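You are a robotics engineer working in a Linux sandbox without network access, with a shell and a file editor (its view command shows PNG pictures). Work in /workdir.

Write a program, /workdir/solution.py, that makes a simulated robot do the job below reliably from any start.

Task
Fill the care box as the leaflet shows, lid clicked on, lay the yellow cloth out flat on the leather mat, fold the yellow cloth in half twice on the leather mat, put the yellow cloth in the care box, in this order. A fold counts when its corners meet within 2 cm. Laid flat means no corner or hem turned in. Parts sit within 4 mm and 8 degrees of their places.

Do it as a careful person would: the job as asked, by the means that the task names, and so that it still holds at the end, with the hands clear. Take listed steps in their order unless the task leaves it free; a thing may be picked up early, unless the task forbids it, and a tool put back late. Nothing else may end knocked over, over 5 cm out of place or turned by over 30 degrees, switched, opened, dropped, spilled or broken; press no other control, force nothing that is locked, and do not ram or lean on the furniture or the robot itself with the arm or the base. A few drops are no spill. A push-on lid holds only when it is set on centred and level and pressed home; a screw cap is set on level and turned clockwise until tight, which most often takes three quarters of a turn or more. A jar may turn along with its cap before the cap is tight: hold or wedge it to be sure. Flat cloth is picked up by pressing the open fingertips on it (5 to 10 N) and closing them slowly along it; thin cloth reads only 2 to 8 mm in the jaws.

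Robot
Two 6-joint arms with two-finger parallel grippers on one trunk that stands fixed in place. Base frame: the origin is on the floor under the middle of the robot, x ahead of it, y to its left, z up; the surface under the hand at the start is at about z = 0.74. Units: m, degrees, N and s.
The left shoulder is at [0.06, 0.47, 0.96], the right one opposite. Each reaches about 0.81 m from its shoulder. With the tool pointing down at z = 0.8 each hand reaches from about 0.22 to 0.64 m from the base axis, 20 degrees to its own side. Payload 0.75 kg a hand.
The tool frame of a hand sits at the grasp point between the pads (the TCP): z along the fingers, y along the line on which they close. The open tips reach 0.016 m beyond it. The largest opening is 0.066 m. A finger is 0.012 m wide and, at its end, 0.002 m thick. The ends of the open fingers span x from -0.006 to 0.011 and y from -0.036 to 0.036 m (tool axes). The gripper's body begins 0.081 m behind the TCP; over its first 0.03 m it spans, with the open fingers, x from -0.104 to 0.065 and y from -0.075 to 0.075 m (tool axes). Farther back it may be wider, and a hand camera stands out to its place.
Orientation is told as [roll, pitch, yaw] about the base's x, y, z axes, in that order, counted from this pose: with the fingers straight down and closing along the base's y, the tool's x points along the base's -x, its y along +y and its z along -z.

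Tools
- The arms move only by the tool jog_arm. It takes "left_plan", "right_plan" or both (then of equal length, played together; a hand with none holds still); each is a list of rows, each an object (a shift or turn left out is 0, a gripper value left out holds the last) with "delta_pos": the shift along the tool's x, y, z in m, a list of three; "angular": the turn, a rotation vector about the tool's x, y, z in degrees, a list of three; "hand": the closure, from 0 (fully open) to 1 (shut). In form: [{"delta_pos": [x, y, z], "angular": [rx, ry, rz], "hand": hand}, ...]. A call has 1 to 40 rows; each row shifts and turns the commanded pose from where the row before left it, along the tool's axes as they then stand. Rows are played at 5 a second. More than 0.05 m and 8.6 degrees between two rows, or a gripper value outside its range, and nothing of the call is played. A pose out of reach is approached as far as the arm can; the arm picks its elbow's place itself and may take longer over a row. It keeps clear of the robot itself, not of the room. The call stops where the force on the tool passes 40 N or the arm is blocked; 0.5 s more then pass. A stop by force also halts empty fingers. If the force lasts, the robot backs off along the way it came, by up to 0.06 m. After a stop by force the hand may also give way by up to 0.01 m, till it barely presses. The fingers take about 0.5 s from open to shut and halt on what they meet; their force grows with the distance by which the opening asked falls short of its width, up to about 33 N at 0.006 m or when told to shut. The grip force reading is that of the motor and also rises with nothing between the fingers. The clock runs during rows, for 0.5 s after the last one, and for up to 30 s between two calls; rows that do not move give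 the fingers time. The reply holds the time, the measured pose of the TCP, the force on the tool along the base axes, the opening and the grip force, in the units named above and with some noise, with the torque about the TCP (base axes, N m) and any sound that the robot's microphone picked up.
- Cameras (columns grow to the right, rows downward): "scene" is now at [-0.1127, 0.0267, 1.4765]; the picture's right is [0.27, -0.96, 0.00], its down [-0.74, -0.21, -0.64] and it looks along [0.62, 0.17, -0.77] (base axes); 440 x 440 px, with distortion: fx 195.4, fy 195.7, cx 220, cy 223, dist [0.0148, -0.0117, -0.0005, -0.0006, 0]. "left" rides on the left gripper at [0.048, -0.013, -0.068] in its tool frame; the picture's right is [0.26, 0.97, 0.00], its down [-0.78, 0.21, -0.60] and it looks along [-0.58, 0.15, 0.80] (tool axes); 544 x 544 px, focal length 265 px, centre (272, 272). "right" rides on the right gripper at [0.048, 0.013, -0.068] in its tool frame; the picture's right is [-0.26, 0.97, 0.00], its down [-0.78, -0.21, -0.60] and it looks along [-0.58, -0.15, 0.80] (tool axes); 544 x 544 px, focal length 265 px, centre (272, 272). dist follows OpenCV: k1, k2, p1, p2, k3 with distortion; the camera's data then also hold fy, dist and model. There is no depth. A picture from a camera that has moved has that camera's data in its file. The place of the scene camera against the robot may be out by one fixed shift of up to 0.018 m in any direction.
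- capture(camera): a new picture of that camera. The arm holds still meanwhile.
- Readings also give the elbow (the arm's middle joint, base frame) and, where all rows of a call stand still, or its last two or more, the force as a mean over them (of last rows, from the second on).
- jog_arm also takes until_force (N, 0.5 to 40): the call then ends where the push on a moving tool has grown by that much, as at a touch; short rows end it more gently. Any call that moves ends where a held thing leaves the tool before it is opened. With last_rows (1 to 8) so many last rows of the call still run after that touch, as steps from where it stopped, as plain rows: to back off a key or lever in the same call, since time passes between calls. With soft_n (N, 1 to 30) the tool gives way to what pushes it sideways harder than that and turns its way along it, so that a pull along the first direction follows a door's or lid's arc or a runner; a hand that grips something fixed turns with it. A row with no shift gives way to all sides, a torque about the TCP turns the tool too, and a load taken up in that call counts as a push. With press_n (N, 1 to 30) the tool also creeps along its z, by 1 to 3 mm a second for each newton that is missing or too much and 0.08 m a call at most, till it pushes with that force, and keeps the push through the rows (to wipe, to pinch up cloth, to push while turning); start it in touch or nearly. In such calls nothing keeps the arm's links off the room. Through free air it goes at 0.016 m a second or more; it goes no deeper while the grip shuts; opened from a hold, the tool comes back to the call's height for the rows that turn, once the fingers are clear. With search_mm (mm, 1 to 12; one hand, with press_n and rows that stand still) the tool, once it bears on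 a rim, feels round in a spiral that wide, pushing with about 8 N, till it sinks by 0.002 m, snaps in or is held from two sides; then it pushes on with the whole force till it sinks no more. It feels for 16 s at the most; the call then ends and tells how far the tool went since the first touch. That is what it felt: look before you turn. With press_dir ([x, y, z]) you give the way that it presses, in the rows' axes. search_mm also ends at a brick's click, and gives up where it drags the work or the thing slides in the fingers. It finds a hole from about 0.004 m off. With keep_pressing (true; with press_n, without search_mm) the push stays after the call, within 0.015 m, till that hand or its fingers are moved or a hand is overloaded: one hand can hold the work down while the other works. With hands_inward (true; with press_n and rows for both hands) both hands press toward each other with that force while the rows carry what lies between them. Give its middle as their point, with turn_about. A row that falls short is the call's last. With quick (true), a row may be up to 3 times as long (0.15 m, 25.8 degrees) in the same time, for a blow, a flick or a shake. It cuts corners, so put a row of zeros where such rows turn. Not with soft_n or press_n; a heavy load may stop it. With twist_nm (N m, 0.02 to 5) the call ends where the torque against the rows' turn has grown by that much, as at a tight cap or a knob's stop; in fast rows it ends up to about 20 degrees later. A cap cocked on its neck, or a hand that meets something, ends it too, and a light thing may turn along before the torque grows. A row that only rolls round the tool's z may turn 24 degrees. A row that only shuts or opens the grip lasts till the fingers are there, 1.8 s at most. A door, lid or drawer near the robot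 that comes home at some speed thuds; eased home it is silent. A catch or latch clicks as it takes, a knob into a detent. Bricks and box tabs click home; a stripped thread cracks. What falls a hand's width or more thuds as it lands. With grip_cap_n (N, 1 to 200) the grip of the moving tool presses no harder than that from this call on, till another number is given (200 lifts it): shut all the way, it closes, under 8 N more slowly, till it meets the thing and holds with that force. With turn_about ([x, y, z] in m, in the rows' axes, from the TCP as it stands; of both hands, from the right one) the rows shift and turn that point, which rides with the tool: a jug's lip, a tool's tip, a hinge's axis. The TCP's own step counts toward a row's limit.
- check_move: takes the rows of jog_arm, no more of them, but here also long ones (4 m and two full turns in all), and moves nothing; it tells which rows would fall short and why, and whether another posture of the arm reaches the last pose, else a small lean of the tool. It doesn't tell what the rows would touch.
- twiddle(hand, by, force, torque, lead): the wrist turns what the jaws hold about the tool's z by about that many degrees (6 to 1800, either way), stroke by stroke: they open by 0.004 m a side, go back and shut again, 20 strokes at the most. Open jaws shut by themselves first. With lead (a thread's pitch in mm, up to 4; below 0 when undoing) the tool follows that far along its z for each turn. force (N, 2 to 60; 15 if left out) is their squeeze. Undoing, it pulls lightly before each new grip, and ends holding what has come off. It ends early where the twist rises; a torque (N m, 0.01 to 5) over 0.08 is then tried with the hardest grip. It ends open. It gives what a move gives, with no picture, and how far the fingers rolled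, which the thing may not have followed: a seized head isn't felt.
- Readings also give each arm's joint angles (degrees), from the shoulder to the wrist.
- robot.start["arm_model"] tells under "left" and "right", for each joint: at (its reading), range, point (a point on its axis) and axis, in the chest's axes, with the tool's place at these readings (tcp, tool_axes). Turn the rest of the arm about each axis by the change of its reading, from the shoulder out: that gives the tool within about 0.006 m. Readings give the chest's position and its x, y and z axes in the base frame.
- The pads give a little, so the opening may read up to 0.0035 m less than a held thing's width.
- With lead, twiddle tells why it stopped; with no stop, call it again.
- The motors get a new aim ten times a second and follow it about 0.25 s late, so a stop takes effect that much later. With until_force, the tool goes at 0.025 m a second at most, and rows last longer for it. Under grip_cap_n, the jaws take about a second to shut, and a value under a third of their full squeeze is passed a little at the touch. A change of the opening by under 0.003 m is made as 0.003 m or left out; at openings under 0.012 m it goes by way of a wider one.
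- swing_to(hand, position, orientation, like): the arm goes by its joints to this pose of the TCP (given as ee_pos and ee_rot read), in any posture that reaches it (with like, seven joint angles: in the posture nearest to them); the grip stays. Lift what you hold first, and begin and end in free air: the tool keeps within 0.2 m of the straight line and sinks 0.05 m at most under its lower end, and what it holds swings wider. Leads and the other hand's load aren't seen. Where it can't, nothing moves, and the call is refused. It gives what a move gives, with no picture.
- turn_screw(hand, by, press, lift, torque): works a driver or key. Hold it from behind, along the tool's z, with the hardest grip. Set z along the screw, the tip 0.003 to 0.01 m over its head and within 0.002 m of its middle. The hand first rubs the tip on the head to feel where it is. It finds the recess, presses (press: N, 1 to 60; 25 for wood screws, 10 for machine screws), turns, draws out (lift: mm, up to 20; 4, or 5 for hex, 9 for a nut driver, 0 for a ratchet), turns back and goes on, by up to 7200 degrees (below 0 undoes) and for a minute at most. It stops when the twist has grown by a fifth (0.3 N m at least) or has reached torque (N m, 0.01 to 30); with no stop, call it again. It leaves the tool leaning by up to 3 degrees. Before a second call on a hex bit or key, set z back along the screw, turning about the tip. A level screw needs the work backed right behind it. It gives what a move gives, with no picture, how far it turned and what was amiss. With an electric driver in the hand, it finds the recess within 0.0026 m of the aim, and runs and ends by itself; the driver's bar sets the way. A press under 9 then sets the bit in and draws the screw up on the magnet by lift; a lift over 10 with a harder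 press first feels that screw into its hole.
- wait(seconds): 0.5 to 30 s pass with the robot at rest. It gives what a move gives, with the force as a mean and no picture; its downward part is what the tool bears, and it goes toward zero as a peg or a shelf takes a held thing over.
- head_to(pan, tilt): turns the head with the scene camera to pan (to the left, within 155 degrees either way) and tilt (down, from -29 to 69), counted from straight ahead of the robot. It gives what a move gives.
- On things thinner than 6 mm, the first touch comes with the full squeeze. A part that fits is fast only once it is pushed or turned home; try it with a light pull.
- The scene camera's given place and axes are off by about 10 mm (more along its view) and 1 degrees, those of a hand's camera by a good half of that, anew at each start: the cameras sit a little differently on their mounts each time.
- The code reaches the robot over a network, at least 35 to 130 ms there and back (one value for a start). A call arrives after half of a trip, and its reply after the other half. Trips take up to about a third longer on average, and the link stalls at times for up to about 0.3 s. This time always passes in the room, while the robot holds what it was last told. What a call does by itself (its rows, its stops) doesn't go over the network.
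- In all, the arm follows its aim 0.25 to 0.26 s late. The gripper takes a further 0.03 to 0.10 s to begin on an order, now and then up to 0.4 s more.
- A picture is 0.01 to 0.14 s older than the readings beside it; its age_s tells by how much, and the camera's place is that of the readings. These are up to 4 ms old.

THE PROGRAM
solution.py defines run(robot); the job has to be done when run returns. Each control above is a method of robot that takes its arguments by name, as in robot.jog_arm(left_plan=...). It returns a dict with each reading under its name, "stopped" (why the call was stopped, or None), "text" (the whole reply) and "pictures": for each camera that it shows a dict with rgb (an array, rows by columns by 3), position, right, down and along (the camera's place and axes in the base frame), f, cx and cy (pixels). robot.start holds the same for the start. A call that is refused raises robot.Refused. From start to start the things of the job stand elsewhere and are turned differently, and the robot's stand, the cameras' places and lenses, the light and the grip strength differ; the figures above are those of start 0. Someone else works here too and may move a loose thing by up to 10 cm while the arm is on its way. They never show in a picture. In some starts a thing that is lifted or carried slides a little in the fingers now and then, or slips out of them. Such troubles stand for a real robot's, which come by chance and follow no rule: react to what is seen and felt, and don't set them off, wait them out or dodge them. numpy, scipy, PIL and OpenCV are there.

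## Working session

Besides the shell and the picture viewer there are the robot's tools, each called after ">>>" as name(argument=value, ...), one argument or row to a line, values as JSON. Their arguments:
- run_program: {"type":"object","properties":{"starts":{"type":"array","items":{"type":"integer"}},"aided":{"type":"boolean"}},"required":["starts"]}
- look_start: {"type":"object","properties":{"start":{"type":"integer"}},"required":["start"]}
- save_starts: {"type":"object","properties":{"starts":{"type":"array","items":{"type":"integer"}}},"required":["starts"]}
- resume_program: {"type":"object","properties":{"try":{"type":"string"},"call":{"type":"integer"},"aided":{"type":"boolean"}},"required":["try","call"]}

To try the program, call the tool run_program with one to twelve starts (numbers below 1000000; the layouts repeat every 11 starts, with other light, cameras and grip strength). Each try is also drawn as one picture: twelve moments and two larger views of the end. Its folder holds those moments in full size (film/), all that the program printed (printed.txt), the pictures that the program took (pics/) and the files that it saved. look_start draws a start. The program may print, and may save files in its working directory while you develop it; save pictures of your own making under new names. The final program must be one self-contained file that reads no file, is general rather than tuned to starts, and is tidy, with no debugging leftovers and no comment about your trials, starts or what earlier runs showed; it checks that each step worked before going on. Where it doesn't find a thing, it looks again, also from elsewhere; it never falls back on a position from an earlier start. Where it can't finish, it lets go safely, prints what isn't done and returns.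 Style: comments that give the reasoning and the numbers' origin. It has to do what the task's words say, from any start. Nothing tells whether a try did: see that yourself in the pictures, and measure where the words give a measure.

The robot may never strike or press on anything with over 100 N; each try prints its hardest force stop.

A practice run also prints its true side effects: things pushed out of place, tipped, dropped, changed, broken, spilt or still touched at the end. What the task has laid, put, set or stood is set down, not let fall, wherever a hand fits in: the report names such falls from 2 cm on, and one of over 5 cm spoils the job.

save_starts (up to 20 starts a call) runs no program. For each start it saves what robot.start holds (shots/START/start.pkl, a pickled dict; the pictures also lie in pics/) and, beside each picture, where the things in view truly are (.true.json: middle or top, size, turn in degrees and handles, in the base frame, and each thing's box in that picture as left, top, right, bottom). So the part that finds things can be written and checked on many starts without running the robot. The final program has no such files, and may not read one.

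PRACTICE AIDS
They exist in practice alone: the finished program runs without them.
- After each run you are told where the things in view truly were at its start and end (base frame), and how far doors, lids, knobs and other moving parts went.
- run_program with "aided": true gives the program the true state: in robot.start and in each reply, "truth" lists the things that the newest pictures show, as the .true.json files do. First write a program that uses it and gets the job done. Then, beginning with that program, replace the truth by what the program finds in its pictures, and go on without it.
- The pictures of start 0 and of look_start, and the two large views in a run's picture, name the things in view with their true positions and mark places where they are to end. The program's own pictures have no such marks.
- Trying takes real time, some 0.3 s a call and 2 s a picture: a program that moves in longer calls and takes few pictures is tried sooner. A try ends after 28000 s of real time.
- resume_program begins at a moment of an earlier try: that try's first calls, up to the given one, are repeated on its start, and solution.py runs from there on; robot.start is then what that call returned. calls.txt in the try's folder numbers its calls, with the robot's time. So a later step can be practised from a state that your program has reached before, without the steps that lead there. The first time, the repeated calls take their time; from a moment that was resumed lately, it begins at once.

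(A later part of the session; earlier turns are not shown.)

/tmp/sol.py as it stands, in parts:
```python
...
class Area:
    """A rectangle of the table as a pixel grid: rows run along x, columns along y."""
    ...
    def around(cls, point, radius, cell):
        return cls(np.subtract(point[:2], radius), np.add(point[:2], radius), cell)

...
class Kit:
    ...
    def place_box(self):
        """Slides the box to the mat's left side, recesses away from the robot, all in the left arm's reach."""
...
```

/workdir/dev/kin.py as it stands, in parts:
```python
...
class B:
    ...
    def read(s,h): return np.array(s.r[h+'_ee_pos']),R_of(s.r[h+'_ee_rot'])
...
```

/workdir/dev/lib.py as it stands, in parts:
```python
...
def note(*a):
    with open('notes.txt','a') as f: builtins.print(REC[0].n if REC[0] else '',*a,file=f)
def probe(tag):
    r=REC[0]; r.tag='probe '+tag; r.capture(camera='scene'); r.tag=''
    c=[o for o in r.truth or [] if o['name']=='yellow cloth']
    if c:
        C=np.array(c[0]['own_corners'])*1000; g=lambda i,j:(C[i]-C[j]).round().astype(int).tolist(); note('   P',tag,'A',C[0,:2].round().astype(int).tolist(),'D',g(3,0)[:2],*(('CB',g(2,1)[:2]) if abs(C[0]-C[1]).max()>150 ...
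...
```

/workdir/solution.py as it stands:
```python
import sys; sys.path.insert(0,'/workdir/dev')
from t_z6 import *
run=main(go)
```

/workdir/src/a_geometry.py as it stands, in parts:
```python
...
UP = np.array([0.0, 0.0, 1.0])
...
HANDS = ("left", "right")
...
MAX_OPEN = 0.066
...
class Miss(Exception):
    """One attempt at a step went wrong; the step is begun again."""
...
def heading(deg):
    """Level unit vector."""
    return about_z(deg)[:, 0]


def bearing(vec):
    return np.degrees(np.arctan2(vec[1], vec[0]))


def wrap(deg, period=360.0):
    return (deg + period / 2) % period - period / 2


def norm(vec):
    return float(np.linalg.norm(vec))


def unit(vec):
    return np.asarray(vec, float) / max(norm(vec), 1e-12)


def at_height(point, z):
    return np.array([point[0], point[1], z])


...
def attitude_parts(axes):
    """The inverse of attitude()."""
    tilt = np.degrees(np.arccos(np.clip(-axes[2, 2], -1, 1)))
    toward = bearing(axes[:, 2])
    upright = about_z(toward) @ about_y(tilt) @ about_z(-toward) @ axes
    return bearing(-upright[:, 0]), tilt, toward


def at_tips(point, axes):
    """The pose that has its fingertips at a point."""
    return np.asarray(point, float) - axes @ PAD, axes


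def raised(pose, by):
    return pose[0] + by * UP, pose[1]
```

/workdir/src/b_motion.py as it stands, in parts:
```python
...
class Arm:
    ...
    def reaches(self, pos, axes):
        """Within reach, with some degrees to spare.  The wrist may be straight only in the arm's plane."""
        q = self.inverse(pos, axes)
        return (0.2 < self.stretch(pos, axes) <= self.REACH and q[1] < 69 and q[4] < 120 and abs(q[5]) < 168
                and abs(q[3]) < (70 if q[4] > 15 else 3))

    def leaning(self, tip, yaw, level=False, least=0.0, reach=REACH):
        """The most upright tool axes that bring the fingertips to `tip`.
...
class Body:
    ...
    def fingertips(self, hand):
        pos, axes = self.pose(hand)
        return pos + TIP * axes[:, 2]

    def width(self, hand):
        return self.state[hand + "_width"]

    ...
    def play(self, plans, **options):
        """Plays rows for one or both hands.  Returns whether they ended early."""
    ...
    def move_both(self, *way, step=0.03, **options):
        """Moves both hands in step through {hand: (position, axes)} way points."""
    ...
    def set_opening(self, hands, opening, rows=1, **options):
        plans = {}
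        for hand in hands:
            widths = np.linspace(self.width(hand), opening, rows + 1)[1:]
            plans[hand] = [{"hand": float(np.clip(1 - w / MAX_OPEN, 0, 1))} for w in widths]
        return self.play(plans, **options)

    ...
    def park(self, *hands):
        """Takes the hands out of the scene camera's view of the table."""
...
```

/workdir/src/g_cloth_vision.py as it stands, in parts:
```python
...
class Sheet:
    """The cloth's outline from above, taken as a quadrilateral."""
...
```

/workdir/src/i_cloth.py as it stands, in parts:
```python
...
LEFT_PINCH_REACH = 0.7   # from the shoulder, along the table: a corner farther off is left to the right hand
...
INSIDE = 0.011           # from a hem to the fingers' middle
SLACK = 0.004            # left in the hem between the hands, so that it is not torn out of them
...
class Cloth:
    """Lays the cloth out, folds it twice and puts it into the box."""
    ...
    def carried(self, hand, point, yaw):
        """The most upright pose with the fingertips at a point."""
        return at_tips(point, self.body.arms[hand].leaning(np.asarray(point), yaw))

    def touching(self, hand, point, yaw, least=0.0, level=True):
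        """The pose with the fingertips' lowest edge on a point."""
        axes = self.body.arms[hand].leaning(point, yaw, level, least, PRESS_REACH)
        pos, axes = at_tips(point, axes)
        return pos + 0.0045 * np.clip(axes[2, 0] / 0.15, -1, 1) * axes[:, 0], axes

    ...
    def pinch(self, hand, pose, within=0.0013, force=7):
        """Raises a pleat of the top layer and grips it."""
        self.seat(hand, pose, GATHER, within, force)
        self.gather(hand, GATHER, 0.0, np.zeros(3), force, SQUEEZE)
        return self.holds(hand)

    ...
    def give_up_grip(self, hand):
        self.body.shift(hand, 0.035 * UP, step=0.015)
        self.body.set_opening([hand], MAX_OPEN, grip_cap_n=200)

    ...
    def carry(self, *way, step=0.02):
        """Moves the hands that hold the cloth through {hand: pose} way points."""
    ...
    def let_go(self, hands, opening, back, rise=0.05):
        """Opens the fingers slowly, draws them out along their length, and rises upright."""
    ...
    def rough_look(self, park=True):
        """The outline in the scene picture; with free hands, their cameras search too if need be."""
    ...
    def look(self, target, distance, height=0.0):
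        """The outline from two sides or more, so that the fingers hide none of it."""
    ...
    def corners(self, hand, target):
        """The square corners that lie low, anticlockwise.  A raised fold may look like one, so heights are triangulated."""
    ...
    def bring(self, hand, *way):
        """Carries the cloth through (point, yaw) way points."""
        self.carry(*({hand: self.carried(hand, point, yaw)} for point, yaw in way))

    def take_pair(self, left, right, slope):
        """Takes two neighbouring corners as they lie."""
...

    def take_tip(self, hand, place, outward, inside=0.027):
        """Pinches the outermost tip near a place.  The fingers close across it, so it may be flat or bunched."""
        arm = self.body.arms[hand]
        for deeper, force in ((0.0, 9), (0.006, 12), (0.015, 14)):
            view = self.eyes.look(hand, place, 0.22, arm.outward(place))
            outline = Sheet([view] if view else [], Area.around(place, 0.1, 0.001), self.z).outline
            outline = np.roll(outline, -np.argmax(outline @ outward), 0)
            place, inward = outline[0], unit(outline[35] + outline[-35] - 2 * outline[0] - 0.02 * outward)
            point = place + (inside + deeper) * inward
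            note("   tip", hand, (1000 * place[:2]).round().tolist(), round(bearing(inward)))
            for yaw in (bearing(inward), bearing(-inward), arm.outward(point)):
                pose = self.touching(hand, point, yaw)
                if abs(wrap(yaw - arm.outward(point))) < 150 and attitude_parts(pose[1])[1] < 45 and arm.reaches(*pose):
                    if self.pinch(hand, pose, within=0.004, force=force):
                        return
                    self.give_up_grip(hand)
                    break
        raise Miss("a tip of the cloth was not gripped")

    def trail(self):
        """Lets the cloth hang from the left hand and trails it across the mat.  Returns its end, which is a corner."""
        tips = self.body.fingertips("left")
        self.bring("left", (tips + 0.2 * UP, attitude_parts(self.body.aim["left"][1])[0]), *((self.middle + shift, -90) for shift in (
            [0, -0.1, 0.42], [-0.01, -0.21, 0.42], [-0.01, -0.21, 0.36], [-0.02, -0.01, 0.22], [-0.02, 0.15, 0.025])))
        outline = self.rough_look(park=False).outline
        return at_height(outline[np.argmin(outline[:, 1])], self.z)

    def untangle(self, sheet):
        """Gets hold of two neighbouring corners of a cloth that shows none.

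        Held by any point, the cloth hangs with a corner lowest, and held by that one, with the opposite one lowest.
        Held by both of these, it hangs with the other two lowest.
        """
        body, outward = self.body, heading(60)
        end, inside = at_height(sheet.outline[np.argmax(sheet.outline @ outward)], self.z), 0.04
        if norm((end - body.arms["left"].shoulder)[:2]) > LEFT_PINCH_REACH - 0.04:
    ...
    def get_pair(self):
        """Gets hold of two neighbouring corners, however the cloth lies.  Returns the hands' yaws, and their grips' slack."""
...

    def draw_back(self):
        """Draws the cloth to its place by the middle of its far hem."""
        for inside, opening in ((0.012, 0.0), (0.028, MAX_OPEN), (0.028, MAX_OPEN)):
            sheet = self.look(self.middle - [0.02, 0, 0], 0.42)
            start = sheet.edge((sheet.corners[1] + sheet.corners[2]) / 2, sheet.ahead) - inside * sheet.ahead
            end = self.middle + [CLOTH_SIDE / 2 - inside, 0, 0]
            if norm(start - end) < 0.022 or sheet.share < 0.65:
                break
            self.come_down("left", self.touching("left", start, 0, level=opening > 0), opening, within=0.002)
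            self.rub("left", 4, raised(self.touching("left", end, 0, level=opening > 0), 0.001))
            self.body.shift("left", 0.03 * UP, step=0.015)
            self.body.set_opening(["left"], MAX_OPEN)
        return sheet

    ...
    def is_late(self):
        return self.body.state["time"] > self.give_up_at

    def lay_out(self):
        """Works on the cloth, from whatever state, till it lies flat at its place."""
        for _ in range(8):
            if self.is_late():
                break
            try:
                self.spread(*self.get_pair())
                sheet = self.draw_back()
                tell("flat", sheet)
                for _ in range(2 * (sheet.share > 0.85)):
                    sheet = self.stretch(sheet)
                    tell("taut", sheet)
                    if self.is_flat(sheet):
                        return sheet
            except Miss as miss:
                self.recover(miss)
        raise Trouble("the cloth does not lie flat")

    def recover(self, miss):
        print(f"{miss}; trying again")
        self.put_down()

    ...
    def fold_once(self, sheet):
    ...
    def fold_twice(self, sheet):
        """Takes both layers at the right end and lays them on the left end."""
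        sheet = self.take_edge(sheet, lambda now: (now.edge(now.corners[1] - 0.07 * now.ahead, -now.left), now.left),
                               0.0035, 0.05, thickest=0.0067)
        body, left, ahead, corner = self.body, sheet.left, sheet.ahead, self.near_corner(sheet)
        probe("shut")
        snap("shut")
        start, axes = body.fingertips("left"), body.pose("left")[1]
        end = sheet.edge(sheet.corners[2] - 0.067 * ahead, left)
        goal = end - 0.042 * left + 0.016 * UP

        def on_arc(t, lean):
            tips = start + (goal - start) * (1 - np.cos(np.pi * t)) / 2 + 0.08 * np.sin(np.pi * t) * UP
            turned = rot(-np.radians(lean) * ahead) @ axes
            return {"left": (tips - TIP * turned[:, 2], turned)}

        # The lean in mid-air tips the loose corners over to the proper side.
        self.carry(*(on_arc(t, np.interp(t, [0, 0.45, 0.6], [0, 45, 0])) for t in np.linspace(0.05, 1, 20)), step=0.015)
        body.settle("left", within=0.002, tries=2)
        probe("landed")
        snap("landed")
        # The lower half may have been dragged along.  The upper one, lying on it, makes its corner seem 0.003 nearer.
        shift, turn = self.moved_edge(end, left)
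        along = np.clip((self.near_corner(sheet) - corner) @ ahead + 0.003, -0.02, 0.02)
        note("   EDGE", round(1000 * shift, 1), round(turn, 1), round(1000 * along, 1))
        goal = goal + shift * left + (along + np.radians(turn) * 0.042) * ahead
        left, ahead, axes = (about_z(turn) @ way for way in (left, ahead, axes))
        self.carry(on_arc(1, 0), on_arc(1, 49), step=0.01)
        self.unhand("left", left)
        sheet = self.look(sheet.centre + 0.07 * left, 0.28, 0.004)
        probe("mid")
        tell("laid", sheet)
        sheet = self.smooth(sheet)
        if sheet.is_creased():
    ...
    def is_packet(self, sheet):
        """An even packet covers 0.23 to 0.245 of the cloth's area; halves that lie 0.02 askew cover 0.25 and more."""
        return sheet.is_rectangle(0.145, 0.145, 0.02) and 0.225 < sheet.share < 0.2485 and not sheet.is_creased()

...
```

```bash
cd /workdir && python3 - <<'E'
import re
p='src/i_cloth.py'; s=open(p).read()
def rep(a,b):
    global s
    assert s.count(a)==1,(s.count(a),a); s=s.replace(a,b)
def between(a,b,new):
    global s
    i=s.index(a); j=s.index(b,i); s=s[:i]+new+s[j:]
between('    def take_tip(','    def trail(','''    def take_tip(self, hand, place, outward, layered):
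        """Pinches the outermost tip near a place.  The fingers close across it, so it may be flat or bunched.

        If the cloth is `layered` there, they keep well inside, where they can take the top layer alone.
        """
        arm = self.body.arms[hand]
        tries = ((0.045, 8), (0.06, 8), (0.05, 12)) if layered else ((0.027, 9), (0.033, 12), (0.042, 14))
        for attempt, (inside, force) in enumerate(tries):
            view = self.eyes.look(hand, place, 0.22, arm.outward(place))
            outline = Sheet([view] if view else [], Area.around(place, 0.1, 0.001), self.z).outline
            outline = np.roll(outline, -np.argmax(outline @ outward), 0)
            place, inward = outline[0], unit(outline[35] + outline[-35] - 2 * outline[0] - 0.02 * outward)
            point = place + inside * inward
            note("   tip", hand, (1000 * place[:2]).round().tolist(), round(bearing(inward)))
            for yaw in (arm.outward(point) + wrap(bearing(inward) - arm.outward(point), 180), arm.outward(point)):
                pose = self.touching(hand, point, yaw)
                if attitude_parts(pose[1])[1] < 45 and arm.reaches(*pose):
                    # The pleat of a single layer reads 0.002.
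                    if self.pinch(hand, pose, within=0.004, force=force) and (attempt or not layered or self.body.width(hand) < 0.0025):
                        return
                    self.give_up_grip(hand)
                    break
        raise Miss("a tip of the cloth was not gripped")

''')
between('    def untangle(','    def draw_back(','''    def hold_diagonal(self, sheet):
        """Takes two opposite corners of a cloth that shows none.

        Held by any point, the cloth hangs with a corner lowest, and held by that one, with the opposite one lowest.
        """
        body, outward = self.body, heading(60)
        end, layered = at_height(sheet.outline[np.argmax(sheet.outline @ outward)], self.z), sheet.share < 0.6
        if norm((end - body.arms["left"].shoulder)[:2]) > LEFT_PINCH_REACH - 0.04:
            self.take_tip("right", end, outward, False)
            tips, end = body.fingertips("right"), at_height([0.38, 0.02], self.z)
            self.bring("right", (tips + 0.04 * UP, 60), (end + 0.02 * UP, 60))
            self.let_go(["right"], 0.03, 0.0)
        body.park("right")
        for enough in (0.33, 0.3, 0.3, 0.29, 0.28, 0.28):       # trailed, the diagonal of 0.42 shows 0.29 to 0.37
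            self.take_tip("left", end, outward, layered)
            end, outward = self.trail(), heading(-90)
            length = norm((end - body.fingertips("left"))[:2])
            note("   trailed", round(1000 * length))
            probe("trail")
            if length > enough:
                return self.take_tip("right", end, outward, False)
            self.let_go(["left"], 0.03, 0.0)
            layered = length < 0.27
        raise Miss("the cloth stays tangled")

    def untangle(self, sheet):
        """Opens the cloth roughly, so that two corners lie free on the robot's side.

        Held by two opposite corners, it hangs with the other two lowest, and is laid down as a triangle.
        The upper corner at its apex is the neighbour of the one that the right hand keeps.
        """
        body = self.body
        self.hold_diagonal(sheet)

        def both(ahead, height, apart, aside, yaws):
            return {hand: self.carried(hand, self.middle + [ahead, aside + side * apart / 2, height], yaw)
                    for hand, side, yaw in zip(HANDS, (1, -1), yaws)}

        apart = max(norm(body.fingertips("left") - body.fingertips("right")) - 0.01, 0.3)
        self.carry(*(both(ahead, height, apart, -0.06, (-90, 90)) for ahead, height in (
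            (-0.04, 0.12), (0.02, 0.27), (0.16, 0.26), (0.16, 0.2), (0.09, 0.18), (-0.01, 0.15), (-0.09, 0.09), (-0.13, 0.02))), step=0.025)
        self.let_go(["left"], 0.03, 0.0)
        body.park("left")
        tips = body.fingertips("right") + 0.01 * UP     # the right hand leans out of the left one's way
        self.carry({"right": at_tips(tips, body.arms["right"].leaning(tips, 90, least=25))})
        probe("triangle")
        outline = self.rough_look(park=False).outline
        self.take_tip("left", at_height(outline[np.argmax(outline[:, 0])], self.z), heading(0), True)
        probe("apex")
        self.carry({hand: raised(body.aim[hand], 0.05) for hand in HANDS}, both(-0.06, 0.26, 0.225, -0.1, (0, 45)),
                   both(-0.04, 0.36, 0.235, -0.05, (0, 45)), step=0.025)
        self.carry(*(both(ahead, height, 0.235, 0, (0, 45)) for ahead, height in (
            (-0.11, 0.32), (-0.14, 0.25), (-0.05, 0.17), (0.06, 0.08), (0.125, 0.02))), step=0.025)
        self.let_go(HANDS, 0.03, 0.0)

    def near_pair(self, sheet, heaped):
        """Two neighbouring corners that lie free on the robot's side, as (left, right), or None."""
        if not heaped and sheet.share < 0.6:            # a folded cloth's outline has corners that are none of its own
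            return None
        tips = self.corners("right" if sheet.centre[1] < self.middle[1] - 0.16 else "left", sheet.centre)
        pairs = [(left, right) for left, right in zip(tips, tips[1:] + tips[:1])
                 if (0.15 if heaped else 0.22) < norm(right - left) < 0.32 and -120 < bearing(right - left) < -10
                 and norm((left - self.body.arms["left"].shoulder)[:2]) < LEFT_PINCH_REACH]
        return min(pairs, key=lambda pair: pair[0][0] + pair[1][0], default=None)

    def spread(self, yaws):
        """Lifts the cloth by two neighbouring corners and lays it on the mat, towards the robot."""
        body = self.body
        note("   yaws", yaws)
        apart = CLOTH_SIDE - 2 * (INSIDE + 0.002) - SLACK
        edge = self.middle - [CLOTH_SIDE / 2, 0, 0]

        def both(ahead, height, aside=0.0, narrower=0.0):
            return {hand: self.carried(hand, edge + [ahead, aside + side * (apart - narrower) / 2, height], yaws[hand])
                    for hand, side in zip(HANDS, (1, -1))}

        aside = min(np.mean([body.fingertips(hand)[1] for hand in HANDS]) - edge[1], 0)
        self.carry({hand: raised(body.aim[hand], 0.05) for hand in HANDS},
                   both(0.065, 0.26, 0.8 * aside, 0.03), both(0.105, 0.36, 0.45 * aside, 0.01), step=0.025)
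        for shakes in range(3):
            if shakes:
                self.carry(both(0.0, 0.1), both(0.065, 0.26, 0, 0.01), both(0.105, 0.36, 0, 0.01), step=0.025)
                self.carry(*[both(0.13, 0.325, 0, 0.01), both(0.105, 0.36, 0, 0.01)] * 4, step=0.045)
            self.carry(both(0.245, 0.31), step=0.025)
            self.carry(both(0.29, 0.275), both(0.17, 0.19), both(0.05, 0.1), both(-0.018, 0.055), both(-0.04, 0.02))
            lying = self.rough_look(park=False).share
            note("   lying", round(lying, 2))
            if lying > 0.38:                    # the hands hide a third to a half of an open cloth
                break
        else:                                   # bunched up under the hands, it would slide off the table
            self.carry(both(0.0, 0.08), both(0.12, 0.04))
            raise Miss("the cloth did not open")
        body.set_opening(HANDS, 0.03, 2)
        body.move_both(both(-0.046, 0.03), both(-0.04, 0.08), step=0.015)
        body.set_opening(HANDS, MAX_OPEN, grip_cap_n=200)

''')
rep('''        for _ in range(8):
            if self.is_late():
                break
            try:
                self.spread(*self.get_pair())
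''','''        while not self.is_late():
            try:
                sheet, heaped, self.untouched = self.rough_look(), self.untouched, False
                note("rough", sheet.centre, round(sheet.share, 2), heaped)
                probe("rough")
                pair = self.near_pair(sheet, heaped)
                if not pair:
                    self.untangle(sheet)
                    continue
                self.spread(self.take_pair(*pair, slope=0.02 * heaped))
''')
rep("end = sheet.edge(sheet.corners[2] - 0.067 * ahead, left)","end = sheet.edge(sheet.corners[2] - 0.068 * ahead, left)")
rep("goal = end - 0.042 * left + 0.016 * UP","goal = end - 0.04 * left + 0.016 * UP")
rep("np.radians(turn) * 0.042)","np.radians(turn) * 0.04)")
rep("        # The lower half may have been dragged along.  The upper one, lying on it, makes its corner seem 0.003 nearer.\n","        # The lower half may have been dragged along.\n")
rep("@ ahead + 0.003, -0.02, 0.02)","@ ahead, -0.02, 0.02)")
open(p,'w').write(s)
E
grep -n "def wrap" -A4 src/a_geometry.py; cat dev/t_all.py | head -20; cat src/z_run.py
cat > dev/t_z7.py <<'E'
from t_all import *
class Done(BaseException): pass
def go(x):
    c=Cloth(x.b,x.e); b=x.b; play=b.play; c.give_up_at=9999
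    def timed(*a,**k):
        if b.state['time']>430: raise Done
        return play(*a,**k)
    b.play=timed
    try:
        Kit(x.b,x.e).place_box()
        c.untouched=False
        for _ in range(3):
            try:
                s=c.lay_out(); note('FLAT',b.state['time'])
                s=c.fold_twice(c.fold_once(s)); note('PACKET',c.is_packet(s),b.state['time']); return
            except Miss as m: c.recover(m)
    except Done: note('time up')
E
sed -i 's/t_z6/t_z7/' solution.py; python3 -c "
import sys; sys.path.insert(0,'/workdir'); import solution"; grep -n "def park" -A14 src/b_motion.py
```

```text
62:def wrap(deg, period=360.0):
63-    return (deg + period / 2) % period - period / 2
64-
65-
66-def norm(vec):
from ex import *
def tr(x,tag):
    """true corners by the newest picture"""
    if not x.r.truth: return
    c=[o for o in x.r.truth if o['name']=='yellow cloth']
    if not c: return note('TRUE',tag,'unseen')
    c=c[0]; C=np.array(c['own_corners'])
    g=lambda i,j:((C[i]-C[j])[:2]*1000).round().astype(int).tolist()
    note('TRUE',tag,(C*1000).round().astype(int).tolist(),c.get('lies_open'),c.get('top_z'),'' if tag=='flat' else [g(0,3),g(1,2)]+([] if tag=='once' else [g(0,1),g(3,2)]))
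def kit(x):
    k=Kit(x.b,x.e)
    for part in (TIN,LID,BRUSH):
        k.fill(part); note('IN',part.name)
    x.b.park(); note('KIT DONE')
def cloth(x):
    c=Cloth(x.b,x.e); c.stow(c.fold()); tr(x,'in'); x.b.park()
# ----------------------------------------------------------------------------
# The job
# ----------------------------------------------------------------------------
def run(robot):
    body = Body(robot)
    eyes = Eyes(body)
    to_do, cloth = ["the tin", "the lid", "the brush", "folding the cloth evenly", "the cloth into the box"], None
    try:
        eyes.survey()
        kit = Kit(body, eyes)
        for part in (TIN, LID, BRUSH):
            kit.fill(part)
            to_do.pop(0)
        cloth = Cloth(body, eyes)
        sheet = cloth.fold()
        if cloth.is_packet(sheet):
            to_do.pop(0)
        kit.place_box()                         # it may have been moved meanwhile
        cloth.stow(sheet)
        to_do.pop()
    except (Trouble, Miss, robot.Refused) as trouble:
        print(f"Stopped: {trouble}.")
        if cloth:
            cloth.put_down()
        else:
            body.back_off(*HANDS)
    body.park()
    print(f"Not done: {', '.join(to_do)}." if to_do else "The job is done.")
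286:    def park(self, *hands):
287-        """Takes the hands out of the scene camera's view of the table."""
288-        for attempt in range(3):
289-            plans = {}
290-            for hand in hands or HANDS:
291-                (now, axes), goal = self.aim[hand], (PARKED[hand], attitude(0))
292-                if norm(now - goal[0]) > 0.03:
293-                    above = at_height(now, max(now[2], CLEAR_Z + 0.04)), axes
294-                    if attempt:                 # it is stuck at the edge of its room: first back to the middle of it
295-                        out = self.arms[hand].outward(now)
296-                        inside = np.clip(norm((now - self.arms[hand].shoulder)[:2]), 0.35, 0.5) * heading(out)
297-                        inside = at_height(self.arms[hand].shoulder + inside, above[0][2])
298-                        above = np.maximum(inside, [0.3, -1, 0]), attitude(out)
299-                    plans[hand] = self.rows(hand, self.line(hand, self.aim[hand], above, 0.04)
300-                                            + self.line(hand, above, goal, 0.045))
```

```bash
cd /workdir && python3 - <<'E'
s=open('dev/t_z7.py').read()
s=s.replace("s=c.lay_out(); note('FLAT',b.state['time'])\n","s=c.lay_out(); note('FLAT',b.state['time']); return\n").replace('>430','>400')
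open('dev/t_z7.py','w').write(s)
E
nproc
```

```text
2
```

>>> run_program(
  starts=[11,12,13,14,15,17,18,19,20,21,27,32],
  aided=true,
)

```text
start 11: the program ran to its end; ended at 402 s after 236 calls; force stops 0; side effects: care cloth is still touched; picture: runs/167_start11/film.png
truly, at the start (base frame, m): care box middle [0.435, 0.389, 0.753], turned -28.0 degrees; polish tin middle [0.567, -0.036, 0.759], turned -91.0 degrees; polish brush middle [0.638, -0.176, 0.757], turned 76.0 degrees; polish tin lid middle [0.513, -0.116, 0.745], turned -83.0 degrees; yellow cloth middle [0.389, -0.132, 0.758], its own corners [[0.358, -0.022, 0.741], [0.364, -0.124, 0.741], [0.49, -0.229, 0.741], [0.319, -0.151, 0.741]], 24% lying open; leather mat top [0.455, 0.195, 0.742], turned -90.0 degrees; care box top [0.418, 0.357, 0.747], turned -28.0 degrees; long candle arm middle [0.31, -0.595, 0.769], turned -90.0 degrees; candlestick foot middle [0.49, -0.595, 0.819], turned -90.0 degrees; drip pan middle [0.41, -0.355, 0.745], turned -90.0 degrees; drip pan middle [0.315, -0.355, 0.745], turned -90.0 degrees
truly, at the end (base frame, m): care box middle [0.451, 0.504, 0.751], turned -90.0 degrees; polish tin middle [0.567, -0.036, 0.759], turned -91.0 degrees; polish brush middle [0.638, -0.176, 0.757], turned 76.0 degrees; polish tin lid middle [0.513, -0.116, 0.745], turned -83.0 degrees; yellow cloth middle [0.419, 0.287, 0.759], its own corners [[0.389, 0.138, 0.755], [0.38, 0.234, 0.767], [0.356, 0.39, 0.741], [0.378, 0.295, 0.743]], 21% lying open; leather mat top [0.455, 0.195, 0.742], turned -90.0 degrees; care box top [0.414, 0.504, 0.745], turned -90.0 degrees; drip pan middle [0.315, -0.355, 0.745], turned -90.0 degrees;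 drip pan middle [0.41, -0.355, 0.745], turned -90.0 degrees; long candle arm middle [0.31, -0.595, 0.769], turned -90.0 degrees; drip pan middle [0.315, -0.26, 0.745], turned -90.0 degrees; care kit leaflet middle [0.791, 0.218, 0.873], turned -81.0 degrees; drip pan middle [0.41, -0.26, 0.745], turned -90.0 degrees; drip pan middle [0.5, -0.307, 0.745], turned -90.0 degrees; candlestick foot middle [0.49, -0.595, 0.819], turned -90.0 degrees; short candle arm middle [0.585, -0.32, 0.767], turned -90.0 degrees

start 12: the program ran to its end; ended at 402 s after 241 calls; force stops 0; side effects: care cloth is still touched; picture: runs/167_start12/film.png
truly, at the start (base frame, m): care box middle [0.425, 0.459, 0.752], turned 81.0 degrees; polish tin middle [0.517, -0.023, 0.759], turned -69.0 degrees; polish brush middle [0.651, -0.134, 0.757], turned 77.0 degrees; polish tin lid middle [0.557, -0.11, 0.745], turned 173.0 degrees; yellow cloth middle [0.389, -0.132, 0.758], its own corners [[0.358, -0.022, 0.741], [0.364, -0.124, 0.741], [0.49, -0.229, 0.741], [0.319, -0.151, 0.741]], 24% lying open; leather mat top [0.455, 0.195, 0.742], turned -90.0 degrees; care box top [0.461, 0.453, 0.746], turned 81.0 degrees; long candle arm middle [0.31, -0.595, 0.769], turned -90.0 degrees; candlestick foot middle [0.49, -0.595, 0.819], turned -90.0 degrees; drip pan middle [0.41, -0.355, 0.745], turned -90.0 degrees; drip pan middle [0.315, -0.355, 0.745], turned -90.0 degrees
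truly, at the end (base frame, m): care box middle [0.46, 0.5, 0.751], turned -92.0 degrees; polish tin middle [0.517, -0.023, 0.759], turned -69.0 degrees; polish brush middle [0.651, -0.134, 0.757], turned 77.0 degrees; polish tin lid middle [0.557, -0.11, 0.745], turned 173.0 degrees; yellow cloth middle [0.407, 0.275, 0.755], its own corners [[0.436, 0.329, 0.749], [0.421, 0.363, 0.785], [0.458, 0.171, 0.757], [0.499, 0.221, 0.747]], 25% lying open; leather mat top [0.455, 0.195, 0.742], turned -90.0 degrees; care box top [0.423, 0.501, 0.745], turned -92.0 degrees; drip pan middle [0.315, -0.355, 0.745], turned -90.0 degrees; drip pan middle [0.41, -0.355, 0.745], turned -90.0 degrees; long candle arm middle [0.31, -0.595, 0.769], turned -90.0 degrees; drip pan middle [0.315, -0.26, 0.745], turned -90.0 degrees; drip pan middle [0.41, -0.26, 0.745], turned -90.0 degrees; drip pan middle [0.5, -0.307, 0.745], turned -90.0 degrees; care kit leaflet middle [0.821, 0.238, 0.873], turned -90.0 degrees; candlestick foot middle [0.49, -0.595, 0.819], turned -90.0 degrees; short candle arm middle [0.585, -0.32, 0.767], turned -90.0 degrees

start 13: the program ran to its end; ended at 402 s after 238 calls; force stops 0; side effects: care cloth is still touched; picture: runs/167_start13/film.png
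truly, at the start (base frame, m): care box middle [0.457, 0.382, 0.753], turned 84.0 degrees; polish tin middle [0.476, -0.088, 0.759], turned -104.0 degrees; polish brush middle [0.615, -0.075, 0.757], turned -3.0 degrees; polish tin lid middle [0.607, -0.167, 0.745], turned 68.0 degrees; yellow cloth middle [0.389, -0.132, 0.758], its own corners [[0.358, -0.022, 0.741], [0.364, -0.124, 0.741], [0.49, -0.229, 0.741], [0.319, -0.151, 0.741]], 24% lying open; leather mat top [0.455, 0.195, 0.742], turned -90.0 degrees; care box top [0.494, 0.378, 0.747], turned 84.0 degrees; long candle arm middle [0.31, -0.595, 0.769], turned -90.0 degrees; candlestick foot middle [0.49, -0.595, 0.819], turned -90.0 degrees; drip pan middle [0.315, -0.355, 0.745], turned -90.0 degrees; drip pan middle [0.41, -0.355, 0.745], turned -90.0 degrees
truly, at the end (base frame, m): care box middle [0.439, 0.501, 0.751], turned -90.0 degrees; polish tin middle [0.476, -0.088, 0.759], turned -104.0 degrees; polish brush middle [0.615, -0.075, 0.757], turned -3.0 degrees; polish tin lid middle [0.607, -0.167, 0.745], turned 68.0 degrees; yellow cloth middle [0.401, 0.197, 0.751], its own corners [[0.405, 0.305, 0.781], [0.41, 0.206, 0.743], [0.465, 0.006, 0.753], [0.412, 0.171, 0.76]], 36% lying open; leather mat top [0.455, 0.195, 0.742], turned -90.0 degrees; care box top [0.402, 0.501, 0.745], turned -90.0 degrees; drip pan middle [0.41, -0.26, 0.745], turned -90.0 degrees; drip pan middle [0.315, -0.26, 0.745], turned -90.0 degrees; drip pan middle [0.5, -0.307, 0.745], turned -90.0 degrees; care kit leaflet middle [0.798, 0.187, 0.873], turned -89.0 degrees; short candle arm middle [0.585, -0.32, 0.767], turned -90.0 degrees; drip pan middle [0.41, -0.355, 0.745], turned -90.0 degrees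; drip pan middle [0.315, -0.355, 0.745], turned -90.0 degrees

start 14: the program ran to its end; ended at 400 s after 263 calls; force stops 0; side effects: none; picture: runs/167_start14/film.png
truly, at the start (base frame, m): care box middle [0.387, 0.442, 0.752], turned -178.0 degrees; polish tin middle [0.661, 0.179, 0.76], turned -9.0 degrees; polish brush middle [0.559, -0.066, 0.757], turned -2.0 degrees; polish tin lid middle [0.614, -0.151, 0.745], turned 100.0 degrees; yellow cloth middle [0.389, -0.132, 0.758], its own corners [[0.358, -0.022, 0.741], [0.364, -0.124, 0.741], [0.49, -0.229, 0.741], [0.319, -0.151, 0.741]], 24% lying open; leather mat top [0.455, 0.195, 0.742], turned -90.0 degrees; care box top [0.385, 0.479, 0.746], turned -178.0 degrees; long candle arm middle [0.31, -0.595, 0.769], turned -90.0 degrees; candlestick foot middle [0.49, -0.595, 0.819], turned -90.0 degrees; drip pan middle [0.41, -0.355, 0.745], turned -90.0 degrees; drip pan middle [0.315, -0.355, 0.745], turned -90.0 degrees; candlestick leaflet middle [0.779, -0.595, 0.873], turned -90.0 degrees; drip pan middle [0.5, -0.307, 0.745], turned -90.0 degrees; short candle arm middle [0.585, -0.32, 0.767], turned -90.0 degrees
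truly, at the end (base frame, m): care box middle [0.455, 0.501, 0.751], turned -90.0 degrees; polish tin middle [0.661, 0.179, 0.76], turned -9.0 degrees; polish brush middle [0.559, -0.066, 0.757], turned -2.0 degrees; polish tin lid middle [0.614, -0.151, 0.745], turned 100.0 degrees; yellow cloth middle [0.389, 0.337, 0.761], its own corners [[0.331, 0.31, 0.751], [0.452, 0.295, 0.743], [0.448, 0.343, 0.743], [0.447, 0.312, 0.743]], 15% lying open; leather mat top [0.455, 0.195, 0.742], turned -90.0 degrees; care box top [0.418, 0.501, 0.745], turned -90.0 degrees; drip pan middle [0.315, -0.355, 0.745], turned -90.0 degrees; drip pan middle [0.41, -0.355, 0.745], turned -90.0 degrees; long candle arm middle [0.31, -0.595, 0.769], turned -90.0 degrees; drip pan middle [0.315, -0.26, 0.745], turned -90.0 degrees; drip pan middle [0.41, -0.26, 0.745], turned -90.0 degrees; drip pan middle [0.5, -0.307, 0.745], turned -90.0 degrees; candlestick foot middle [0.49, -0.595, 0.819], turned -90.0 degrees; short candle arm middle [0.585, -0.32, 0.767], turned -90.0 degrees; care kit leaflet middle [0.813, 0.159, 0.873], turned -87.0 degrees

start 15: the program ran to its end; ended at 401 s after 249 calls; force stops 0; side effects: none; picture: runs/167_start15/film.png
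truly, at the start (base frame, m): care box middle [0.489, 0.428, 0.752], turned -101.0 degrees; polish tin middle [0.465, -0.044, 0.759], turned -2.0 degrees; polish brush middle [0.68, -0.155, 0.757], turned -9.0 degrees; polish tin lid middle [0.568, -0.142, 0.745], turned 91.0 degrees; yellow cloth middle [0.389, -0.132, 0.758], its own corners [[0.358, -0.022, 0.741], [0.364, -0.124, 0.741], [0.49, -0.229, 0.741], [0.319, -0.151, 0.741]], 24% lying open; leather mat top [0.455, 0.195, 0.742], turned -90.0 degrees; care box top [0.453, 0.435, 0.746], turned -101.0 degrees; drip pan middle [0.315, -0.26, 0.745], turned -90.0 degrees; drip pan middle [0.41, -0.26, 0.745], turned -90.0 degrees; drip pan middle [0.315, -0.355, 0.745], turned -90.0 degrees
truly, at the end (base frame, m): care box middle [0.44, 0.504, 0.751], turned -90.0 degrees; polish tin middle [0.465, -0.044, 0.759], turned -2.0 degrees; polish brush middle [0.68, -0.155, 0.757], turned -9.0 degrees; polish tin lid middle [0.568, -0.142, 0.745], turned 91.0 degrees; yellow cloth middle [0.416, 0.309, 0.76], its own corners [[0.451, 0.261, 0.743], [0.353, 0.279, 0.757], [0.376, 0.208, 0.751], [0.387, 0.275, 0.761]], 20% lying open; leather mat top [0.455, 0.195, 0.742], turned -90.0 degrees; care box top [0.403, 0.504, 0.745], turned -90.0 degrees; drip pan middle [0.315, -0.355, 0.745], turned -90.0 degrees; drip pan middle [0.41, -0.355, 0.745], turned -90.0 degrees; long candle arm middle [0.31, -0.595, 0.769], turned -90.0 degrees; drip pan middle [0.315, -0.26, 0.745], turned -90.0 degrees; drip pan middle [0.41, -0.26, 0.745], turned -90.0 degrees; drip pan middle [0.5, -0.307, 0.745], turned -90.0 degrees; candlestick foot middle [0.49, -0.595, 0.819], turned -90.0 degrees; care kit leaflet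 middle [0.796, 0.173, 0.873], turned -96.0 degrees; short candle arm middle [0.585, -0.32, 0.767], turned -90.0 degrees

start 17: the program ran to its end; ended at 400 s after 246 calls; force stops 0; side effects: care cloth is still touched; picture: runs/167_start17/film.png
truly, at the start (base frame, m): care box middle [0.489, 0.421, 0.753], turned -162.0 degrees; polish tin middle [0.576, -0.02, 0.759], turned -97.0 degrees; polish brush middle [0.676, 0.196, 0.757], turned -101.0 degrees; polish tin lid middle [0.616, -0.114, 0.745], turned -123.0 degrees; yellow cloth middle [0.389, -0.132, 0.758], its own corners [[0.358, -0.022, 0.741], [0.364, -0.124, 0.741], [0.49, -0.229, 0.741], [0.319, -0.151, 0.741]], 24% lying open; leather mat top [0.455, 0.195, 0.742], turned -90.0 degrees; care box top [0.478, 0.456, 0.746], turned -162.0 degrees; long candle arm middle [0.31, -0.595, 0.769], turned -90.0 degrees; candlestick foot middle [0.49, -0.595, 0.819], turned -90.0 degrees; drip pan middle [0.41, -0.355, 0.745], turned -90.0 degrees; drip pan middle [0.315, -0.355, 0.745], turned -90.0 degrees; flat offcut middle [0.265, 0.752, 0.888], turned -173.0 degrees; candlestick leaflet middle [0.779, -0.595, 0.873], turned -90.0 degrees
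truly, at the end (base frame, m): care box middle [0.451, 0.501, 0.751], turned -91.0 degrees; polish tin middle [0.576, -0.02, 0.759], turned -97.0 degrees; polish brush middle [0.676, 0.196, 0.757], turned -101.0 degrees; polish tin lid middle [0.616, -0.114, 0.745], turned -123.0 degrees; yellow cloth middle [0.419, 0.24, 0.753], its own corners [[0.413, 0.084, 0.743], [0.379, 0.177, 0.743], [0.409, 0.226, 0.754], [0.403, 0.239, 0.76]], 30% lying open; leather mat top [0.455, 0.195, 0.742], turned -90.0 degrees; care box top [0.414, 0.502, 0.745], turned -91.0 degrees; drip pan middle [0.315, -0.355, 0.745], turned -90.0 degrees; drip pan middle [0.41, -0.355, 0.745], turned -90.0 degrees; long candle arm middle [0.31, -0.595, 0.769], turned -90.0 degrees; drip pan middle [0.315, -0.26, 0.745], turned -90.0 degrees; drip pan middle [0.41, -0.26, 0.745], turned -90.0 degrees; drip pan middle [0.5, -0.307, 0.745], turned -90.0 degrees; candlestick foot middle [0.49, -0.595, 0.819], turned -90.0 degrees; short candle arm middle [0.585, -0.32, 0.767], turned -90.0 degrees; care kit leaflet middle [0.813, 0.153, 0.873], turned -90.0 degrees

start 18: the program ran to its end; ended at 407 s after 254 calls; force stops 0; side effects: care cloth is still touched; picture: runs/167_start18/film.png
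truly, at the start (base frame, m): care box middle [0.454, 0.416, 0.753], turned 59.0 degrees; polish tin middle [0.493, -0.046, 0.759], turned -85.0 degrees; polish brush middle [0.628, -0.075, 0.757], turned -74.0 degrees; polish tin lid middle [0.661, 0.113, 0.747], turned 31.0 degrees; yellow cloth middle [0.389, -0.132, 0.758], its own corners [[0.358, -0.022, 0.741], [0.364, -0.124, 0.741], [0.49, -0.229, 0.741], [0.319, -0.151, 0.741]], 24% lying open; leather mat top [0.455, 0.195, 0.742], turned -90.0 degrees; care box top [0.486, 0.397, 0.747], turned 59.0 degrees; drip pan middle [0.315, -0.26, 0.745], turned -90.0 degrees; drip pan middle [0.41, -0.26, 0.745], turned -90.0 degrees; drip pan middle [0.315, -0.355, 0.745], turned -90.0 degrees; care kit leaflet middle [0.809, 0.185, 0.873], turned -90.0 degrees
truly, at the end (base frame, m): care box middle [0.445, 0.503, 0.751], turned -91.0 degrees; polish tin middle [0.493, -0.046, 0.759], turned -85.0 degrees; polish brush middle [0.628, -0.075, 0.757], turned -74.0 degrees; polish tin lid middle [0.661, 0.113, 0.747], turned 31.0 degrees; yellow cloth middle [0.403, 0.344, 0.762], its own corners [[0.413, 0.342, 0.775], [0.418, 0.33, 0.744], [0.383, 0.263, 0.75], [0.423, 0.284, 0.747]], 15% lying open; leather mat top [0.455, 0.195, 0.742], turned -90.0 degrees; care box top [0.408, 0.504, 0.745], turned -91.0 degrees; drip pan middle [0.315, -0.355, 0.745], turned -90.0 degrees; drip pan middle [0.41, -0.355, 0.745], turned -90.0 degrees; long candle arm middle [0.31, -0.595, 0.769], turned -90.0 degrees; drip pan middle [0.315, -0.26, 0.745], turned -90.0 degrees; drip pan middle [0.41, -0.26, 0.745], turned -90.0 degrees; drip pan middle [0.5, -0.307, 0.745], turned -90.0 degrees; candlestick foot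 middle [0.49, -0.595, 0.819], turned -90.0 degrees; care kit leaflet middle [0.809, 0.185, 0.873], turned -90.0 degrees; short candle arm middle [0.585, -0.32, 0.767], turned -90.0 degrees

start 19: the program ran to its end; ended at 400 s after 257 calls; force stops 0; side effects: care cloth is still touched; picture: runs/167_start19/film.png
truly, at the start (base frame, m): care box middle [0.537, 0.444, 0.753], turned -9.0 degrees; polish tin middle [0.483, -0.009, 0.759], turned 81.0 degrees; polish brush middle [0.625, 0.082, 0.759], turned 124.0 degrees; polish tin lid middle [0.615, -0.06, 0.745], turned -85.0 degrees; yellow cloth middle [0.389, -0.082, 0.758], its own corners [[0.358, 0.028, 0.741], [0.364, -0.074, 0.741], [0.49, -0.178, 0.741], [0.319, -0.101, 0.741]], 24% lying open; leather mat top [0.455, 0.245, 0.742], turned -90.0 degrees; care box top [0.531, 0.408, 0.747], turned -9.0 degrees; drip pan middle [0.315, -0.21, 0.745], turned -90.0 degrees; drip pan middle [0.41, -0.21, 0.745], turned -90.0 degrees; drip pan middle [0.315, -0.305, 0.745], turned -90.0 degrees; drip pan middle [0.41, -0.305, 0.745], turned -90.0 degrees; drip pan middle [0.5, -0.257, 0.745], turned -90.0 degrees
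truly, at the end (base frame, m): care box middle [0.458, 0.553, 0.751], turned -90.0 degrees; polish tin middle [0.483, -0.009, 0.759], turned 81.0 degrees; polish brush middle [0.625, 0.082, 0.759], turned 124.0 degrees; polish tin lid middle [0.615, -0.06, 0.745], turned -85.0 degrees; yellow cloth middle [0.402, 0.259, 0.752], its own corners [[0.441, 0.315, 0.745], [0.396, 0.181, 0.754], [0.415, 0.091, 0.748], [0.455, 0.207, 0.743]], 34% lying open; leather mat top [0.455, 0.245, 0.742], turned -90.0 degrees; care box top [0.421, 0.553, 0.745], turned -90.0 degrees; long candle arm middle [0.31, -0.545, 0.769], turned -90.0 degrees; drip pan middle [0.41, -0.21, 0.745], turned -90.0 degrees; drip pan middle [0.315, -0.21, 0.745], turned -90.0 degrees; drip pan middle [0.315, -0.305, 0.745], turned -90.0 degrees; drip pan middle [0.41, -0.305, 0.745], turned -90.0 degrees; candlestick foot middle [0.49, -0.545, 0.819], turned -90.0 degrees; drip pan middle [0.5, -0.257, 0.745], turned -90.0 degrees; care kit leaflet middle [0.805, 0.309, 0.873], turned -87.0 degrees; short candle arm middle [0.585, -0.27, 0.767], turned -90.0 degrees

start 20: the program ran to its end; ended at 401 s after 268 calls; force stops 0; side effects: care cloth is still touched; picture: runs/167_start20/film.png
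truly, at the start (base frame, m): care box middle [0.414, 0.419, 0.753], turned 177.0 degrees; polish tin middle [0.59, -0.036, 0.759], turned -91.0 degrees; polish brush middle [0.645, -0.203, 0.757], turned -90.0 degrees; polish tin lid middle [0.522, -0.143, 0.745], turned 49.0 degrees; yellow cloth middle [0.389, -0.132, 0.758], its own corners [[0.358, -0.022, 0.741], [0.364, -0.124, 0.741], [0.49, -0.228, 0.741], [0.319, -0.151, 0.741]], 24% lying open; leather mat top [0.455, 0.195, 0.742], turned -90.0 degrees; care box top [0.416, 0.456, 0.746], turned 177.0 degrees; long candle arm middle [0.31, -0.595, 0.769], turned -90.0 degrees; candlestick foot middle [0.49, -0.595, 0.819], turned -90.0 degrees; drip pan middle [0.315, -0.355, 0.745], turned -90.0 degrees; drip pan middle [0.41, -0.355, 0.745], turned -90.0 degrees; candlestick leaflet middle [0.779, -0.595, 0.873], turned -90.0 degrees; drip pan middle [0.5, -0.307, 0.745], turned -90.0 degrees
truly, at the end (base frame, m): care box middle [0.446, 0.504, 0.751], turned -90.0 degrees; polish tin middle [0.59, -0.036, 0.759], turned -91.0 degrees; polish brush middle [0.645, -0.203, 0.757], turned -90.0 degrees; polish tin lid middle [0.522, -0.143, 0.745], turned 49.0 degrees; yellow cloth middle [0.335, 0.121, 0.75], its own corners [[0.288, 0.287, 0.743], [0.255, 0.041, 0.742], [0.294, -0.067, 0.769], [0.439, 0.148, 0.75]], 40% lying open; leather mat top [0.455, 0.195, 0.742], turned -90.0 degrees; care box top [0.409, 0.504, 0.745], turned -90.0 degrees; drip pan middle [0.315, -0.26, 0.745], turned -90.0 degrees; drip pan middle [0.315, -0.355, 0.745], turned -90.0 degrees; care kit leaflet middle [0.77, 0.144, 0.873], turned -89.0 degrees; drip pan middle [0.41, -0.355, 0.745], turned -90.0 degrees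; drip pan middle [0.5, -0.307, 0.745], turned -90.0 degrees; short candle arm middle [0.585, -0.32, 0.767], turned -90.0 degrees

start 21: the program ran to its end; ended at 401 s after 255 calls; force stops 0; side effects: none; picture: runs/167_start21/film.png
truly, at the start (base frame, m): care box middle [0.491, 0.42, 0.753], turned -123.0 degrees; polish tin middle [0.479, -0.052, 0.759], turned 141.0 degrees; polish brush middle [0.599, -0.077, 0.757], turned -94.0 degrees; polish tin lid middle [0.688, -0.198, 0.745], turned -65.0 degrees; yellow cloth middle [0.389, -0.132, 0.758], its own corners [[0.358, -0.022, 0.741], [0.364, -0.124, 0.741], [0.49, -0.229, 0.741], [0.319, -0.151, 0.741]], 24% lying open; leather mat top [0.455, 0.195, 0.742], turned -90.0 degrees; care box top [0.46, 0.441, 0.746], turned -123.0 degrees; drip pan middle [0.315, -0.26, 0.745], turned -90.0 degrees; drip pan middle [0.41, -0.26, 0.745], turned -90.0 degrees; drip pan middle [0.5, -0.307, 0.745], turned -90.0 degrees; drip pan middle [0.315, -0.355, 0.745], turned -90.0 degrees; drip pan middle [0.41, -0.355, 0.745], turned -90.0 degrees; care kit leaflet middle [0.8, 0.261, 0.873], turned -88.0 degrees; short candle arm middle [0.585, -0.32, 0.767], turned -90.0 degrees
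truly, at the end (base frame, m): care box middle [0.45, 0.503, 0.751], turned -90.0 degrees; polish tin middle [0.475, -0.063, 0.759], turned 140.0 degrees; polish brush middle [0.599, -0.077, 0.757], turned -94.0 degrees; polish tin lid middle [0.688, -0.198, 0.745], turned -65.0 degrees; yellow cloth middle [0.416, 0.188, 0.751], its own corners [[0.406, 0.356, 0.743], [0.405, 0.141, 0.749], [0.42, 0.047, 0.747], [0.409, 0.197, 0.748]], 35% lying open; leather mat top [0.455, 0.195, 0.742], turned -90.0 degrees; care box top [0.413, 0.504, 0.745], turned -90.0 degrees; drip pan middle [0.315, -0.355, 0.745], turned -90.0 degrees; drip pan middle [0.41, -0.355, 0.745], turned -90.0 degrees; long candle arm middle [0.31, -0.595, 0.769], turned -90.0 degrees; drip pan middle [0.315, -0.26, 0.745], turned -90.0 degrees; drip pan middle [0.41, -0.26, 0.745], turned -90.0 degrees; care kit leaflet middle [0.8, 0.261, 0.873], turned -88.0 degrees; drip pan middle [0.5, -0.307, 0.745], turned -90.0 degrees; candlestick foot middle [0.49, -0.595, 0.819], turned -90.0 degrees; short candle arm middle [0.585, -0.32, 0.767], turned -90.0 degrees

start 27: the program ran to its end; ended at 400 s after 233 calls; force stops 0; side effects: care cloth is still touched; picture: runs/167_start27/film.png
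truly, at the start (base frame, m): care box middle [0.471, 0.415, 0.753], turned -11.0 degrees; polish tin middle [0.521, -0.056, 0.759], turned 172.0 degrees; polish brush middle [0.608, -0.087, 0.757], turned 102.0 degrees; polish tin lid middle [0.522, -0.142, 0.745], turned 95.0 degrees; yellow cloth middle [0.389, -0.132, 0.758], its own corners [[0.358, -0.022, 0.741], [0.364, -0.124, 0.741], [0.49, -0.228, 0.741], [0.319, -0.151, 0.741]], 24% lying open; leather mat top [0.455, 0.195, 0.742], turned -90.0 degrees; care box top [0.464, 0.378, 0.747], turned -11.0 degrees; drip pan middle [0.315, -0.26, 0.745], turned -90.0 degrees; drip pan middle [0.41, -0.26, 0.745], turned -90.0 degrees; drip pan middle [0.315, -0.355, 0.745], turned -90.0 degrees; drip pan middle [0.41, -0.355, 0.745], turned -90.0 degrees; drip pan middle [0.5, -0.307, 0.745], turned -90.0 degrees
truly, at the end (base frame, m): care box middle [0.448, 0.503, 0.751], turned -90.0 degrees; polish tin middle [0.521, -0.056, 0.759], turned 172.0 degrees; polish brush middle [0.608, -0.087, 0.757], turned 102.0 degrees; polish tin lid middle [0.522, -0.142, 0.745], turned 95.0 degrees; yellow cloth middle [0.419, 0.188, 0.751], its own corners [[0.4, 0.193, 0.749], [0.339, 0.287, 0.743], [0.41, 0.115, 0.747], [0.387, 0.041, 0.758]], 44% lying open; leather mat top [0.455, 0.195, 0.742], turned -90.0 degrees; care box top [0.411, 0.503, 0.745], turned -90.0 degrees; drip pan middle [0.41, -0.26, 0.745], turned -90.0 degrees; drip pan middle [0.315, -0.26, 0.745], turned -90.0 degrees; drip pan middle [0.315, -0.355, 0.745], turned -90.0 degrees; drip pan middle [0.41, -0.355, 0.745], turned -90.0 degrees; long candle arm middle [0.31, -0.595, 0.769], turned -90.0 degrees; drip pan middle [0.5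, -0.307, 0.745], turned -90.0 degrees; candlestick foot middle [0.49, -0.595, 0.819], turned -90.0 degrees; short candle arm middle [0.585, -0.32, 0.767], turned -90.0 degrees; care kit leaflet middle [0.821, 0.158, 0.873], turned -92.0 degrees

start 32: the program ran to its end; ended at 401 s after 235 calls; force stops 0; side effects: none; picture: runs/167_start32/film.png
truly, at the start (base frame, m): care box middle [0.491, 0.42, 0.753], turned -123.0 degrees; polish tin middle [0.479, -0.052, 0.759], turned 141.0 degrees; polish brush middle [0.599, -0.077, 0.757], turned -94.0 degrees; polish tin lid middle [0.688, -0.198, 0.745], turned -65.0 degrees; yellow cloth middle [0.389, -0.132, 0.758], its own corners [[0.358, -0.022, 0.741], [0.364, -0.124, 0.741], [0.49, -0.229, 0.741], [0.319, -0.151, 0.741]], 24% lying open; leather mat top [0.455, 0.195, 0.742], turned -90.0 degrees; care box top [0.46, 0.441, 0.746], turned -123.0 degrees; long candle arm middle [0.31, -0.595, 0.769], turned -90.0 degrees; candlestick foot middle [0.49, -0.595, 0.819], turned -90.0 degrees
truly, at the end (base frame, m): care box middle [0.446, 0.504, 0.751], turned -90.0 degrees; polish tin middle [0.479, -0.052, 0.759], turned 141.0 degrees; polish brush middle [0.599, -0.077, 0.757], turned -94.0 degrees; polish tin lid middle [0.688, -0.198, 0.745], turned -65.0 degrees; yellow cloth middle [0.393, 0.235, 0.753], its own corners [[0.393, 0.314, 0.763], [0.476, 0.186, 0.751], [0.387, 0.078, 0.743], [0.394, 0.177, 0.777]], 31% lying open; leather mat top [0.455, 0.195, 0.742], turned -90.0 degrees; care box top [0.409, 0.504, 0.745], turned -90.0 degrees; drip pan middle [0.315, -0.355, 0.745], turned -90.0 degrees; drip pan middle [0.41, -0.355, 0.745], turned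 -90.0 degrees; long candle arm middle [0.31, -0.595, 0.769], turned -90.0 degrees; drip pan middle [0.315, -0.26, 0.745], turned -90.0 degrees; drip pan middle [0.41, -0.26, 0.745], turned -90.0 degrees; drip pan middle [0.5, -0.307, 0.745], turned -90.0 degrees; candlestick foot middle [0.49, -0.595, 0.819], turned -90.0 degrees; short candle arm middle [0.585, -0.32, 0.767], turned -90.0 degrees
```

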